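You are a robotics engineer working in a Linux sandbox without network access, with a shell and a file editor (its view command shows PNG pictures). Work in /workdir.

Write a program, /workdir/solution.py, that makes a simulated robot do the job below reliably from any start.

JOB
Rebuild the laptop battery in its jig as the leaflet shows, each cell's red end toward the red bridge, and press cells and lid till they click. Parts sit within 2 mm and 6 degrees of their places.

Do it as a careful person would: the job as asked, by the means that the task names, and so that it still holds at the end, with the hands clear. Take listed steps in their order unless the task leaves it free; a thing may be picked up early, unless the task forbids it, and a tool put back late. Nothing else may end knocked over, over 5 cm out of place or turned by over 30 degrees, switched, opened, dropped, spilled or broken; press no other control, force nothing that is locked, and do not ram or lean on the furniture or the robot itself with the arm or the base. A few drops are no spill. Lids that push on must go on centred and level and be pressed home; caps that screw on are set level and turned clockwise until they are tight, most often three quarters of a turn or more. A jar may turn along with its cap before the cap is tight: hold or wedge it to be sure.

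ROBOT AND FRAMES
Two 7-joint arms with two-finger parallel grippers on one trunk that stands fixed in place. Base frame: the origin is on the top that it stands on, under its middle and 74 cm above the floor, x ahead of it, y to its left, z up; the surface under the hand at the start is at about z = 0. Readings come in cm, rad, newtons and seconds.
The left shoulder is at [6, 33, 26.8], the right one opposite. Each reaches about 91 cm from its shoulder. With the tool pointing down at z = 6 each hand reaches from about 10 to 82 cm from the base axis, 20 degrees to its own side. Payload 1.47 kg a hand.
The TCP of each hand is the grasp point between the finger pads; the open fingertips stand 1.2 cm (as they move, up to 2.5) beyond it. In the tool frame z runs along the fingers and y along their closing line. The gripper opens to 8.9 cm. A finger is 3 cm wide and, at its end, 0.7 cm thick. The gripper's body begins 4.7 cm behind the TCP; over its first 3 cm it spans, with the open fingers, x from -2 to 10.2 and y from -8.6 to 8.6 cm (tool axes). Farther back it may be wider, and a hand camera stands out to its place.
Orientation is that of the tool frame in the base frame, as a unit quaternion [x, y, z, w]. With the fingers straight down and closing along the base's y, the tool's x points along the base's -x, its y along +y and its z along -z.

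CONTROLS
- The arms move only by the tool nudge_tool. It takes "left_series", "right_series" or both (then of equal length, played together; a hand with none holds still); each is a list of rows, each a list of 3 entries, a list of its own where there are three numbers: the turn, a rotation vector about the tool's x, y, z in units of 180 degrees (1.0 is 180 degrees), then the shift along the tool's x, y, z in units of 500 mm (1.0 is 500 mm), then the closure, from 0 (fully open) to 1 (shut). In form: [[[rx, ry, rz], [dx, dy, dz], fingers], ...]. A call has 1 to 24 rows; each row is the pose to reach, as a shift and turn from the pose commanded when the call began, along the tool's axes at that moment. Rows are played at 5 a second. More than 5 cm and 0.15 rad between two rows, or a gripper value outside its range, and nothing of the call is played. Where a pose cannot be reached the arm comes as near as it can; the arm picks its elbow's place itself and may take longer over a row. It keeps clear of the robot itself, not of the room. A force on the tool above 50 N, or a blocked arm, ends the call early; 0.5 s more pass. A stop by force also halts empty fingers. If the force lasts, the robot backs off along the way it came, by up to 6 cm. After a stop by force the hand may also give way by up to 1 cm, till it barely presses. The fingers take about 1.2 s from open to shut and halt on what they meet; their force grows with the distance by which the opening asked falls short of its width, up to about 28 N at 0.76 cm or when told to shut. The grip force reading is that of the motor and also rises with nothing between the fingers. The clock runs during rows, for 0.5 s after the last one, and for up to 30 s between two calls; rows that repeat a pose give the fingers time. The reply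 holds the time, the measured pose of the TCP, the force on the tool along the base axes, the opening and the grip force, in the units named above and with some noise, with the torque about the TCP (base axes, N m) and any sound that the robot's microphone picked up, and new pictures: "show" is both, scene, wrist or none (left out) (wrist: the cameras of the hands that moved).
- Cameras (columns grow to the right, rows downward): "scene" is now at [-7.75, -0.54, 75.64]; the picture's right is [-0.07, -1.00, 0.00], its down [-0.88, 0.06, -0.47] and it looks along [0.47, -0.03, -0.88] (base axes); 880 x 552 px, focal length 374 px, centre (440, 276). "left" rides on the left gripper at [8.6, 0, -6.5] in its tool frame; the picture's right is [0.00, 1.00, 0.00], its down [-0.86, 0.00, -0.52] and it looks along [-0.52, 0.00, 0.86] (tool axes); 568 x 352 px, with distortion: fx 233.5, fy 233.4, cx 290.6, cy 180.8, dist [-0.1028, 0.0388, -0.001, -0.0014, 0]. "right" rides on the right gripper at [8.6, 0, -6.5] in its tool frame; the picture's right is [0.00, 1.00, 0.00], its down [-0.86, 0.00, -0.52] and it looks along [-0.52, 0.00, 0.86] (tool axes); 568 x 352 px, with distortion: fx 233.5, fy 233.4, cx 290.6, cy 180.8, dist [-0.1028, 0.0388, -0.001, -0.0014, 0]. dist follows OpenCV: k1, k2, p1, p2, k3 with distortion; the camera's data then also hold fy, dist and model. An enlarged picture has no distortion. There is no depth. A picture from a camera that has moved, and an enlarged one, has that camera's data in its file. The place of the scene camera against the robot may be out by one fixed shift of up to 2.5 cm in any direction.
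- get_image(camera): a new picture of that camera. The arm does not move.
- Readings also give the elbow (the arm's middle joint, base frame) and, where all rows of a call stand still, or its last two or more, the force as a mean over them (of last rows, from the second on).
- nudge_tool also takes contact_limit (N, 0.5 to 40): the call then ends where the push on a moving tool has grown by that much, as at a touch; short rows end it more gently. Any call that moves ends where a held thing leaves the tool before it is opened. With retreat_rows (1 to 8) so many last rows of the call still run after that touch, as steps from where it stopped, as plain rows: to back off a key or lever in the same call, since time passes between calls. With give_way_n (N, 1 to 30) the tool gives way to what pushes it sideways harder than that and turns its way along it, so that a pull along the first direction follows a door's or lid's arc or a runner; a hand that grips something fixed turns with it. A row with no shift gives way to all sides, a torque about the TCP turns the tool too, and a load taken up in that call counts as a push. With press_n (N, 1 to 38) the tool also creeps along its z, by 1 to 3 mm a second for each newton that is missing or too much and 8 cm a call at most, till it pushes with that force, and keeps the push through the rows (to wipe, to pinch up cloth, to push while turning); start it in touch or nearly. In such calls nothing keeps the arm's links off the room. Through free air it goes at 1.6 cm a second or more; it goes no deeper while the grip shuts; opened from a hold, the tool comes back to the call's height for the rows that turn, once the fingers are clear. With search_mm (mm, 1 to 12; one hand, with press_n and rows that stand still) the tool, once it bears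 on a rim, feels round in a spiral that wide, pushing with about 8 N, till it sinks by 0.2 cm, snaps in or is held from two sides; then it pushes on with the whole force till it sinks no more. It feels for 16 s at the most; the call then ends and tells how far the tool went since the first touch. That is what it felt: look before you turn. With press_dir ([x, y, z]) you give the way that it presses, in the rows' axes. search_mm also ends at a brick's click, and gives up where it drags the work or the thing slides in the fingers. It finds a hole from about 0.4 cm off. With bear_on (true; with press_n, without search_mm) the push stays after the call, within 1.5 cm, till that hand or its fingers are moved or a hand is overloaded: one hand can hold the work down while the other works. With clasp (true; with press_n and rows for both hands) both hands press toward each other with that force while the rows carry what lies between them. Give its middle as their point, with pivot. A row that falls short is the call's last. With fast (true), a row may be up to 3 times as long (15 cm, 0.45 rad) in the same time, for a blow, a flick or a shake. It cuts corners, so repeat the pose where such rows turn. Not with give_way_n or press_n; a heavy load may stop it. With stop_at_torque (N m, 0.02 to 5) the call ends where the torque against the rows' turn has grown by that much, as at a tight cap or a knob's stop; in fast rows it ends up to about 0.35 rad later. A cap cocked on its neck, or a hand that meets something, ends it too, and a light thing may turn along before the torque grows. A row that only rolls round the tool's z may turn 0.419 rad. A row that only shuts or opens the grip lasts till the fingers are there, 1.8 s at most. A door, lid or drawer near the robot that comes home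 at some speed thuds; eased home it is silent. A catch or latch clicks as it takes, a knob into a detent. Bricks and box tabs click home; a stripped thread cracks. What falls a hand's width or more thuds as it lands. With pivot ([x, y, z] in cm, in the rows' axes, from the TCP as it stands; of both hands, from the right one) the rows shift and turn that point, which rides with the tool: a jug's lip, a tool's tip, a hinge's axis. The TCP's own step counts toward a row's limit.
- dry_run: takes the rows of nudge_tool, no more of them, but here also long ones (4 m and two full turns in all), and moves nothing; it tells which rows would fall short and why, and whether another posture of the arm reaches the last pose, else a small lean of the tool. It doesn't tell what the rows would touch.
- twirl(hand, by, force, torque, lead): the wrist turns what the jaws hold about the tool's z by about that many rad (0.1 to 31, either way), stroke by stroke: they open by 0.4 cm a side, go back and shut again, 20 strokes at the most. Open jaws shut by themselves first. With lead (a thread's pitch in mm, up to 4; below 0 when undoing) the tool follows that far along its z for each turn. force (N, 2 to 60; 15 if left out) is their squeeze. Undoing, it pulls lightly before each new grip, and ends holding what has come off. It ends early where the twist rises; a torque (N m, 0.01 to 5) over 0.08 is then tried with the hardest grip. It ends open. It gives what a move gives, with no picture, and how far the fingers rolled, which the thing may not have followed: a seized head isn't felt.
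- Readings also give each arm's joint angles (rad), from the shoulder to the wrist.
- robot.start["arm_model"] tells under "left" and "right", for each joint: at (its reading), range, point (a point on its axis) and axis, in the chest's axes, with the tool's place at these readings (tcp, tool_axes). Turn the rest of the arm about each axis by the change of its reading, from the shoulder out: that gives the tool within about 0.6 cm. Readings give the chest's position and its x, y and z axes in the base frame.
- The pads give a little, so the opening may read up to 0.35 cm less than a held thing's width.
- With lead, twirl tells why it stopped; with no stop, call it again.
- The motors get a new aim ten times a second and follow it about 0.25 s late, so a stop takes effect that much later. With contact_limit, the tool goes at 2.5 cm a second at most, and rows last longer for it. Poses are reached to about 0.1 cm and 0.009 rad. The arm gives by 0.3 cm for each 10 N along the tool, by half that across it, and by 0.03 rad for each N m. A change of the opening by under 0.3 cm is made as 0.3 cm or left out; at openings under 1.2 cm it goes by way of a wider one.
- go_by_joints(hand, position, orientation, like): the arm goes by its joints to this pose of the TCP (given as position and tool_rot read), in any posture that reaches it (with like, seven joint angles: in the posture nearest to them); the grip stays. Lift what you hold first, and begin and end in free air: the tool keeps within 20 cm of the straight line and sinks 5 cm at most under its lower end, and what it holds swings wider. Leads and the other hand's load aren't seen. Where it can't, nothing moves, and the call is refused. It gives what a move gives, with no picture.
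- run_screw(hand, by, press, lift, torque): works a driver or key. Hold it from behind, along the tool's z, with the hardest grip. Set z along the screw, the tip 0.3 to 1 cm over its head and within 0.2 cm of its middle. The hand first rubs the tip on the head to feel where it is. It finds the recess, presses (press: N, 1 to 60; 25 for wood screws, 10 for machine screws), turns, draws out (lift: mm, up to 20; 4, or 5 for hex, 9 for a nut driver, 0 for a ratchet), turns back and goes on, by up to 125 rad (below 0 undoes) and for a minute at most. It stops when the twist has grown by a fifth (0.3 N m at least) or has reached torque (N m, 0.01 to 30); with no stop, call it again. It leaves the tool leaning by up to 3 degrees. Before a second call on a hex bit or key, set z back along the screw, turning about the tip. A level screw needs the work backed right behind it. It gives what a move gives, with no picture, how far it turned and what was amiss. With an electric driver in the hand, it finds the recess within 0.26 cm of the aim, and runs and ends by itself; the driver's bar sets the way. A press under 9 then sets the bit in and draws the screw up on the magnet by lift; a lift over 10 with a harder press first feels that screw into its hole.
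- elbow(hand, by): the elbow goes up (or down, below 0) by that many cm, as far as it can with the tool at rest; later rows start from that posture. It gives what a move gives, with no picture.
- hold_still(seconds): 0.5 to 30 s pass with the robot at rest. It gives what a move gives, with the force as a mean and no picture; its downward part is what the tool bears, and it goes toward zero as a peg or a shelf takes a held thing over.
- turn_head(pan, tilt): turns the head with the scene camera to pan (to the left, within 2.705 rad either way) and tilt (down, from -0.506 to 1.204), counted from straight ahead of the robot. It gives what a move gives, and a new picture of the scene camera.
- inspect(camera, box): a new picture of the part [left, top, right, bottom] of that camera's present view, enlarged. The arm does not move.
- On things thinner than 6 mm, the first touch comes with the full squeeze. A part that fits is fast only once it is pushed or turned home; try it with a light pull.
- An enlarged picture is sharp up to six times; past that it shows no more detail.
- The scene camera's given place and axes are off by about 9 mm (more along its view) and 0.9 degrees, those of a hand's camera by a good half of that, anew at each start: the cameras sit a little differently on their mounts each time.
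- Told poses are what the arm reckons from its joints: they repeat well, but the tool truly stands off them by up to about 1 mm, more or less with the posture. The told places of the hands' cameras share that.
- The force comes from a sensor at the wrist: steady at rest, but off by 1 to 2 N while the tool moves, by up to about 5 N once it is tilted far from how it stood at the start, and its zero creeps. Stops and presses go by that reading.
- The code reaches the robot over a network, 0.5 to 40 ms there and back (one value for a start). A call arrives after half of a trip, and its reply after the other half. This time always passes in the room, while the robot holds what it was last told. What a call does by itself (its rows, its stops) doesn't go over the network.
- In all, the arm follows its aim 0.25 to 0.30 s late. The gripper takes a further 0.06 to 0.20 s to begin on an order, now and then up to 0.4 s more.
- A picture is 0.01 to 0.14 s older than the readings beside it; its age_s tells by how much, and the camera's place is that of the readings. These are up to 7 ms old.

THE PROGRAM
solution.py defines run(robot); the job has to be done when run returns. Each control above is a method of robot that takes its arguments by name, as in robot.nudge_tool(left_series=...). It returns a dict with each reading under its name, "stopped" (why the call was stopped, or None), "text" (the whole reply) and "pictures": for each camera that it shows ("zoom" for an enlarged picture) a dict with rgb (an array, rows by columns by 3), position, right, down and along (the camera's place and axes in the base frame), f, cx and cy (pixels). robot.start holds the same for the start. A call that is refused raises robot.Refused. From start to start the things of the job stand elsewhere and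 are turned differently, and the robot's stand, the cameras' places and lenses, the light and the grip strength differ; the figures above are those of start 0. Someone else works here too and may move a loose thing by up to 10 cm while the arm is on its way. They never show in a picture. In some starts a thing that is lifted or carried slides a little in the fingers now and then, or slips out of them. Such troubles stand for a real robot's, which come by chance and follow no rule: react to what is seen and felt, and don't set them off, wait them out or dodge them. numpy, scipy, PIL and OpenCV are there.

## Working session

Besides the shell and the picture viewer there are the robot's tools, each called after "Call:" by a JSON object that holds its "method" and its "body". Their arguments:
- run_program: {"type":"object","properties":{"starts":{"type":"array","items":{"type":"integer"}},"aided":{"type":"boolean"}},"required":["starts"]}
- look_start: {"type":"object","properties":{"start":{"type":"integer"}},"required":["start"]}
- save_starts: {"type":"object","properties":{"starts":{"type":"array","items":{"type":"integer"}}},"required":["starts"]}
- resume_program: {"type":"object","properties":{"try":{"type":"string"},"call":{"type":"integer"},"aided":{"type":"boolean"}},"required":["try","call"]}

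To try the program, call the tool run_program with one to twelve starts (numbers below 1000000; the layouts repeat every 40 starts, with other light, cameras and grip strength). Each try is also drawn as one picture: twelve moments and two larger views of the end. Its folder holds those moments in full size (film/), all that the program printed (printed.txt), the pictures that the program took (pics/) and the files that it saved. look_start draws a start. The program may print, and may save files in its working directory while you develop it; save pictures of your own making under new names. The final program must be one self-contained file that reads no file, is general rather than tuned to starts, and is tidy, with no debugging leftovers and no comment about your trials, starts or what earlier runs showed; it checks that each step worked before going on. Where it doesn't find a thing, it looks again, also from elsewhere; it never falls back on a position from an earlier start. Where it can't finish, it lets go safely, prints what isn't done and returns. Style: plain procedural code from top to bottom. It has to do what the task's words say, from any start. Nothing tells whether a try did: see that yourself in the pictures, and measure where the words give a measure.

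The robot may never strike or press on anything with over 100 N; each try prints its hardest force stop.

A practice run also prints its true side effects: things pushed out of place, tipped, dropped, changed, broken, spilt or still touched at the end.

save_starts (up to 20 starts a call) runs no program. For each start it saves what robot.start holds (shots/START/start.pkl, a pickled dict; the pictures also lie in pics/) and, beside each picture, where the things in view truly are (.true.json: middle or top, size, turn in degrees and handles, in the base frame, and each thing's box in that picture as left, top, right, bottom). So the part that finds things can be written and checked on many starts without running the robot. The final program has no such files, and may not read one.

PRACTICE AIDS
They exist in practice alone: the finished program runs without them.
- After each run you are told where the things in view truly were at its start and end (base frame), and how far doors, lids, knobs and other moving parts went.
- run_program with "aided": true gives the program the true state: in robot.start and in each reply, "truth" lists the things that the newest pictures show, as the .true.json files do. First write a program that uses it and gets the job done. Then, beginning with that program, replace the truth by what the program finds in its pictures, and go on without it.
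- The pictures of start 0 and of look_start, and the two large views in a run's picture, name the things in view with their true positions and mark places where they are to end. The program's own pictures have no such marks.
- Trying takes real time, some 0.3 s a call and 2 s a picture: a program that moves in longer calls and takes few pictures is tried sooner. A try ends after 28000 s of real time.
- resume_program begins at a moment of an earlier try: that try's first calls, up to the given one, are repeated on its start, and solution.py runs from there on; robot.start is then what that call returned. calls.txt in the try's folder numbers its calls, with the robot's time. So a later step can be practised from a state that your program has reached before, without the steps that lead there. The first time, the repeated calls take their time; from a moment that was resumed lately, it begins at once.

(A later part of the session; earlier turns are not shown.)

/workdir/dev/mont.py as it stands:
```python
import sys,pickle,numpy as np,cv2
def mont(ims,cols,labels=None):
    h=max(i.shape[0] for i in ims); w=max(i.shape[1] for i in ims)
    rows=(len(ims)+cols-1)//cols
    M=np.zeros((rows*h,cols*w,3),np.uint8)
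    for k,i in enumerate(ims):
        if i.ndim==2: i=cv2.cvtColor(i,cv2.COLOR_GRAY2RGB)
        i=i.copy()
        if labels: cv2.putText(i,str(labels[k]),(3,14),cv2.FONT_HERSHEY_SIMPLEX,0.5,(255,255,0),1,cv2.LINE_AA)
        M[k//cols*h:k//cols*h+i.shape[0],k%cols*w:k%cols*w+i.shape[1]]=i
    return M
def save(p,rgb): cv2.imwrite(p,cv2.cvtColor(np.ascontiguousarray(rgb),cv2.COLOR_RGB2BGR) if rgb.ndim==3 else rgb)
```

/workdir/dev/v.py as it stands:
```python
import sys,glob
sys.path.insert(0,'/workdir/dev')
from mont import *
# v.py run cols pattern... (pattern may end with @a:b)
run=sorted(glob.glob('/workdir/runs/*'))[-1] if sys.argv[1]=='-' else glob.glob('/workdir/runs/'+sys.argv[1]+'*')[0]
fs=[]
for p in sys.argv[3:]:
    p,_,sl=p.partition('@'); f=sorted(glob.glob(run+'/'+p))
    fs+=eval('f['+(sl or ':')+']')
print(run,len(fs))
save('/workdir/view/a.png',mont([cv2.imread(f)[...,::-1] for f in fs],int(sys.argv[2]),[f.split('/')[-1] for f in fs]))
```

```bash
cd /workdir && python3 dev/v.py - 3 'fit_0112*' 'fit_0128*' 'fit_0363*' 'fit_0399_close_2*' 'fit_0482*' 'fit_0612_spot*' ; grep -A9 -E '^#(113|114|115|365|366|401|402|484|485) ' runs/014_start4/calls.log | grep -E '^#|position|force|gap|stopped' | grep -v '^--' | cut -c1-220
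```

```text
/workdir/runs/014_start4 9
#113 nudge_tool {'right_series': array([ 0.019, -0.01 ,  0.   ,  0.159,  0.275,  3.093,  0.843]), 'contact_limit': 5}
left_position: [30.82, 11.87, 25.45]
left_contact_force: [0.1, -0.1, 0.0]
left_finger_gap: 8.88
left_grip_force: 0.0
#114 nudge_tool {'right_series': array([-0.   ,  0.   , -0.   , -0.   ,  0.   ,  3.5  ,  0.843]), 'contact_limit': 3}
left_position: [30.82, 11.87, 25.45]
left_contact_force: [0.1, 0.0, -0.1]
left_finger_gap: 8.88
left_grip_force: 0.0
#115 nudge_tool {'right_series': array([0., 0., 0., 0., 0., 0., 1.])}
left_position: [30.82, 11.87, 25.45]
left_contact_force: [-0.1, -0.2, -0.1]
left_mean force: [0.03, -0.09, -0.16]
left_finger_gap: 8.88
left_grip_force: 0.1
#365 nudge_tool {'left_series': array([0.   , 0.   , 0.   , 0.   , 0.   , 3.5  , 0.719]), 'contact_limit': 3}
left_position: [39.11, 15.43, 4.47]
left_contact_force: [0.1, 0.1, 0.7]
left_finger_gap: 2.48
left_grip_force: 0.1
#366 nudge_tool {'left_series': array([ 0.   ,  0.   ,  0.   ,  0.   ,  0.   , -0.061,  0.719])}
left_position: [39.11, 15.43, 4.47]
left_contact_force: [-0.1, 0.1, 0.6]
left_finger_gap: 2.48
left_grip_force: 0.0
#401 nudge_tool {'left_series': array([-0.   , -0.   ,  0.   ,  0.   ,  0.   ,  3.5  ,  0.146]), 'contact_limit': 3}
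left_position: [39.07, 15.39, 3.92]
left_contact_force: [0.1, 0.3, 0.7]
left_finger_gap: 7.57
left_grip_force: 0.2
#402 nudge_tool {'left_series': array([-0.   , -0.   ,  0.   ,  0.   ,  0.   , -0.34 ,  0.146])}
left_position: [39.07, 15.41, 4.21]
left_contact_force: [0.4, 0.4, 0.1]
left_finger_gap: 7.57
left_grip_force: 0.2
#484 nudge_tool {'left_series': array([ 0.   ,  0.   ,  0.   , -0.   , -0.   ,  3.5  ,  0.719]), 'contact_limit': 3}
left_position: [30.33, 21.5, 3.54]
left_contact_force: [0.1, 0.3, 0.2]
left_finger_gap: 2.48
left_grip_force: 0.1
#485 nudge_tool {'left_series': array([ 0.   ,  0.   ,  0.   , -0.   , -0.   , -0.061,  0.719])}
left_position: [30.31, 21.51, 3.65]
left_contact_force: [0.1, 0.3, -0.3]
left_finger_gap: 2.48
left_grip_force: 0.0
```

View /workdir/view/a.png

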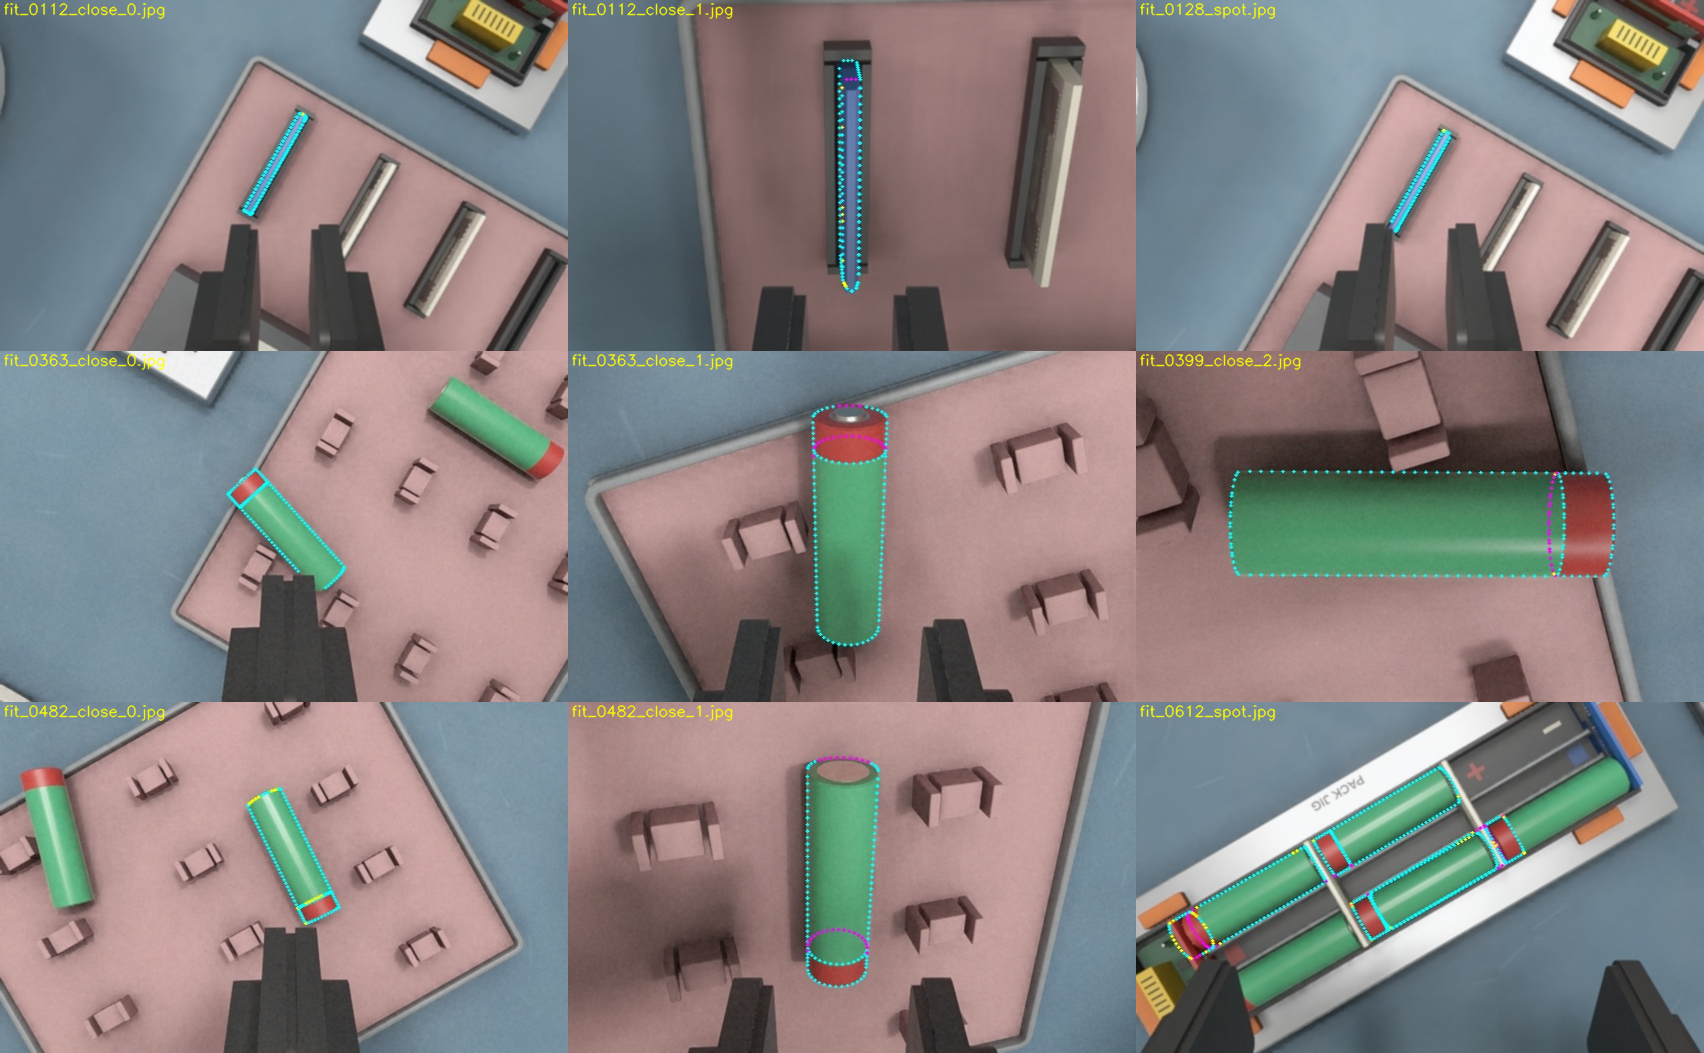

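```bash
cd /workdir && cat > dev/lg.py <<'EOF'
import sys,re,glob
run=sorted(glob.glob('/workdir/runs/*'))[-1] if sys.argv[1]=='-' else glob.glob('/workdir/runs/'+sys.argv[1]+'*')[0]
hand=sys.argv[2]; a,b=int(sys.argv[3]),int(sys.argv[4])
for blk in re.split(r'(?m)^#',open(run+'/calls.log').read())[1:]:
    n=int(blk.split()[0])
    if a<=n<=b:
        L=blk.splitlines(); print('#'+re.sub(r'(\.\d\d)\d+',r'\1',L[0])[:230])
        out=[l.split(': ',1)[1] if l.startswith(hand+'_') else l for l in L[1:] if (l.startswith(hand+'_') and not any(k in l for k in ('elbow','mean','grip_f')) and ('joint' not in l or len(sys.argv)>5) and ('tool_rot' not in l or len(sys.argv)>5)) or not re.match(r'left|right|chest|head pan|clock|[\d.]+ times',l)]
        if out: print('     ',' '.join(out)[:420])
EOF
python3 dev/lg.py 014 right 127 140 j; python3 dev/lg.py 014 left 200 204 j; python3 dev/lg.py 014 left 414 431; grep -E "^ *(131|140|204)\b" runs/014_start4/calls.txt | cut -c1-400; sed -n 20,28p runs/014_start4/calls.txt | cut -c1-300
```

```text
#127 go_by_joints {'hand': 'right', 'position': [27.39, -29.53, 13.42], 'like': [-0.07, -0.48, -0.14, 2.79, 0.34, 1.20, -2.47], 'orientation': [0.48, 0.83, 0.12, -0.22]}
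      [27.39, -29.55, 13.39] [0.482, 0.837, 0.13, -0.226] [-1.3, 1.1, 0.6] [-0.19, -0.19, -0.03] 1.44 [-0.075, -0.487, -0.15, 2.796, 0.342, 1.21, -2.475]
#128 inspect {'camera': 'right', 'box': [157, 98, 423, 262]}
#129 nudge_tool {'right_series': array([0.   , 0.   , 0.   , 0.   , 0.   , 0.   , 0.84])}
      [27.41, -29.54, 13.42] [0.482, 0.837, 0.129, -0.225] [-1.4, 1.1, 0.6] [-0.19, -0.2, -0.04] 1.44 [-0.075, -0.487, -0.148, 2.794, 0.34, 1.21, -2.471]
#130 go_by_joints {'hand': 'right', 'position': [47.79, -42.61, 30.82], 'like': [-0.79, -0.76, 0.50, 2.81, -0.85, -0.03, -1.07], 'orientation': [0.56, 0.65, 0.06, 0.50]}
      [47.81, -42.62, 30.82] [0.562, 0.652, 0.064, 0.505] [1.3, -3.2, 1.9] [0.37, 0.31, 0.27] 1.44 [-0.805, -0.773, 0.524, 2.829, -0.782, -0.038, -1.127]
#132 go_by_joints {'hand': 'right', 'position': [32.99, -31.0, 30.00], 'like': [0.04, -0.72, 0.01, 2.44, 0.01, 1.41, -1.51], 'orientation': [0.70, 0.70, -1.34e-16, -2.57e-17]}
      [32.95, -30.96, 30.01] [0.706, 0.708, 0.002, 0.0] [-0.3, -0.2, -0.2] [0.03, -0.05, 0.0] 1.44 [0.073, -0.731, 0.0, 2.452, 0.003, 1.417, -1.501]
#133 inspect {'camera': 'scene', 'box': [420, 231, 790, 462]}
#134 inspect {'camera': 'scene', 'box': [104, 227, 469, 456]}
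#135 inspect {'camera': 'scene', 'box': [425, 126, 744, 326]}
#136 inspect {'camera': 'scene', 'box': [152, 123, 467, 321]}
#137 go_by_joints {'hand': 'right', 'position': [27.58, -29.70, 13.42], 'like': [-0.06, -0.48, -0.16, 2.78, 0.33, 1.20, -2.47], 'orientation': [0.48, 0.83, 0.12, -0.22]}
      [27.59, -29.72, 13.42] [0.482, 0.837, 0.128, -0.225] [-1.0, 1.1, 0.2] [-0.15, -0.15, -0.03] 1.44 [-0.063, -0.48, -0.164, 2.787, 0.332, 1.208, -2.47]
#138 inspect {'camera': 'right', 'box': [158, 97, 424, 262]}
#139 nudge_tool {'right_series': array([0.   , 0.   , 0.   , 0.   , 0.   , 0.   , 0.84])}
      [27.58, -29.72, 13.41] [0.482, 0.837, 0.13, -0.224] [-1.4, 0.8, 0.4] [-0.14, -0.19, -0.05] 1.44 [-0.063, -0.483, -0.164, 2.791, 0.333, 1.206, -2.471]
#200 go_by_joints {'hand': 'left', 'position': [13.60, 46.75, 12.44], 'like': [0.20, -0.49, -0.41, 2.91, 2.48, -0.94, 2.41], 'orientation': [0.85, -0.49, -0.15, -0.08]}
      [13.58, 46.73, 12.47] [0.853, -0.493, -0.149, -0.086] [0.0, -0.1, -0.6] [0.03, 0.01, 0.0] 8.88 [0.154, -0.492, -0.374, 2.913, 2.505, -0.929, 2.374]
#201 inspect {'camera': 'left', 'box': [205, 109, 386, 221]}
#202 inspect {'camera': 'left', 'box': [112, 0, 528, 257]}
#203 go_by_joints {'hand': 'left', 'position': [42.82, 32.97, 20.38], 'like': [-0.18, -0.68, 0.19, 2.93, 1.44, 0.37, 2.50], 'orientation': [-0.27, 0.87, -0.24, 0.32]}
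      [42.83, 32.94, 20.3] [-0.27, 0.873, -0.249, 0.322] [-0.1, 0.0, 0.0] [0.02, 0.0, -0.02] 8.88 [-0.175, -0.684, 0.192, 2.937, 1.442, 0.368, 2.496]
#414 nudge_tool {'left_series': array([ 0.00, -0.   , -0.   , -0.   ,  0.00,  3.01,  0.14]), 'contact_limit': 5}
      [37.75, 15.97, 6.43] [0.4, 0.1, -0.3] [-0.02, 0.07, 0.0] 7.57
#415 nudge_tool {'left_series': array([ 0.   ,  0.   , -0.   , -0.   ,  0.   ,  3.5  ,  0.14]), 'contact_limit': 3}
      [37.75, 15.83, 3.91] [-0.4, 0.5, 0.6] [-0.05, 0.02, 0.02] 7.57 stopped in row 16 (left hand): the force on the tool changed by as much as was asked; the commanded pose now lies on the row's line, as far along as the tool got
#416 nudge_tool {'left_series': array([ 0.   ,  0.   , -0.   ,  0.   ,  0.   , -0.34 ,  0.14])}
      [37.78, 15.85, 4.26] [0.5, 0.3, -0.4] [-0.05, 0.08, -0.01] 7.57
#417 nudge_tool {'left_series': array([ 0.   ,  0.   , -0.   ,  0.   ,  0.   , -5.20,  0.14])}
      [37.81, 16.08, 9.4] [0.0, 0.3, -0.5] [-0.06, 0.01, -0.01] 7.57
#418 nudge_tool {'left_series': array([0.   , 0.   , 0.   , 0.   , 0.   , 0.   , 0.14])}
      [37.81, 16.07, 9.4] [-0.1, 0.4, -0.1] [-0.06, -0.01, 0.0] 7.57
#419 go_by_joints {'hand': 'left', 'position': [39.83, 15.46, 9.44], 'like': [0.39, -0.06, 0.06, 2.55, 0.10, 0.65, 0.07], 'orientation': [0.98, -0.15, -0.00, 0.02]}
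      [39.84, 15.48, 9.45] [0.5, 0.3, -0.4] [-0.05, 0.08, -0.01] 7.57
#420 inspect {'camera': 'left', 'box': [224, 143, 356, 225]}
#421 nudge_tool {'left_series': array([ 0.   ,  0.   ,  0.   , -0.   ,  0.00,  2.99,  0.14]), 'contact_limit': 5}
      [39.77, 15.32, 6.44] [0.7, 0.3, -0.2] [-0.05, 0.12, 0.0] 7.57
#422 nudge_tool {'left_series': array([-0.   , -0.   ,  0.   ,  0.   , -0.   ,  3.5  ,  0.14]), 'contact_limit': 3}
      [39.77, 15.17, 3.88] [0.0, 0.2, 0.3] [0.0, 0.03, 0.01] 7.57 stopped in row 15 (left hand): the force on the tool changed by as much as was asked; the commanded pose now lies on the row's line, as far along as the tool got
#423 nudge_tool {'left_series': array([-0.   , -0.   ,  0.   ,  0.   , -0.   , -0.34 ,  0.14])}
      [39.77, 15.17, 4.19] [0.0, 0.3, -0.1] [-0.04, 0.0, -0.01] 7.57
#424 nudge_tool {'left_series': array([-0.   ,  0.   ,  0.   ,  0.   ,  0.   , -5.24,  0.14])}
      [39.82, 15.47, 9.53] [0.7, 0.1, -0.5] [-0.02, 0.11, -0.01] 7.57
#425 nudge_tool {'left_series': array([0.   , 0.   , 0.   , 0.   , 0.   , 0.   , 0.14])}
      [39.82, 15.45, 9.49] [0.2, 0.0, -0.2] [0.0, 0.03, 0.0] 7.57
#426 go_by_joints {'hand': 'left', 'position': [40.49, 15.24, 9.45], 'like': [0.40, -0.04, 0.04, 2.52, 0.09, 0.65, 0.07], 'orientation': [0.98, -0.15, -0.00, 0.02]}
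      [40.48, 15.21, 9.47] [0.3, 0.4, -0.8] [-0.07, 0.05, 0.0] 7.57
#427 inspect {'camera': 'left', 'box': [225, 152, 354, 232]}
#428 nudge_tool {'left_series': array([ 0.   , -0.   ,  0.   , -0.00,  0.00,  2.98 ,  0.14]), 'contact_limit': 5}
      [40.46, 15.07, 6.45] [0.4, 0.2, -0.1] [-0.04, 0.06, 0.0] 7.57
#429 nudge_tool {'left_series': array([ 0.   ,  0.   , -0.   , -0.   ,  0.   ,  3.5  ,  0.14]), 'contact_limit': 3}
      [40.46, 14.97, 3.91] [0.0, 0.5, 0.6] [-0.07, 0.05, 0.01] 7.57 stopped in row 16 (left hand): the force on the tool changed by as much as was asked; the commanded pose now lies on the row's line, as far along as the tool got
#430 nudge_tool {'left_series': array([ 0.   ,  0.   , -0.   , -0.   ,  0.   , -0.34 ,  0.14])}
      [40.43, 14.98, 4.23] [0.5, 0.6, -0.2] [-0.09, 0.07, 0.0] 7.57
#431 nudge_tool {'left_series': array([ 0.   ,  0.   , -0.   ,  0.   ,  0.   , -5.22,  0.14])}
      [40.49, 15.27, 9.44] [0.4, 0.4, -0.4] [-0.07, 0.07, -0.01] 7.57
131 173.3 s go_by_joints
140 179.9 s inspect
204 263.6 s inspect
20 24.0 s go_by_joints
21 25.9 s go_by_joints
22 26.0 s inspect
23 27.2 s go_by_joints
24 27.2 s inspect
25 29.1 s go_by_joints
26 29.1 s inspect
27 32.1 s go_by_joints
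28 32.1 s inspect
```

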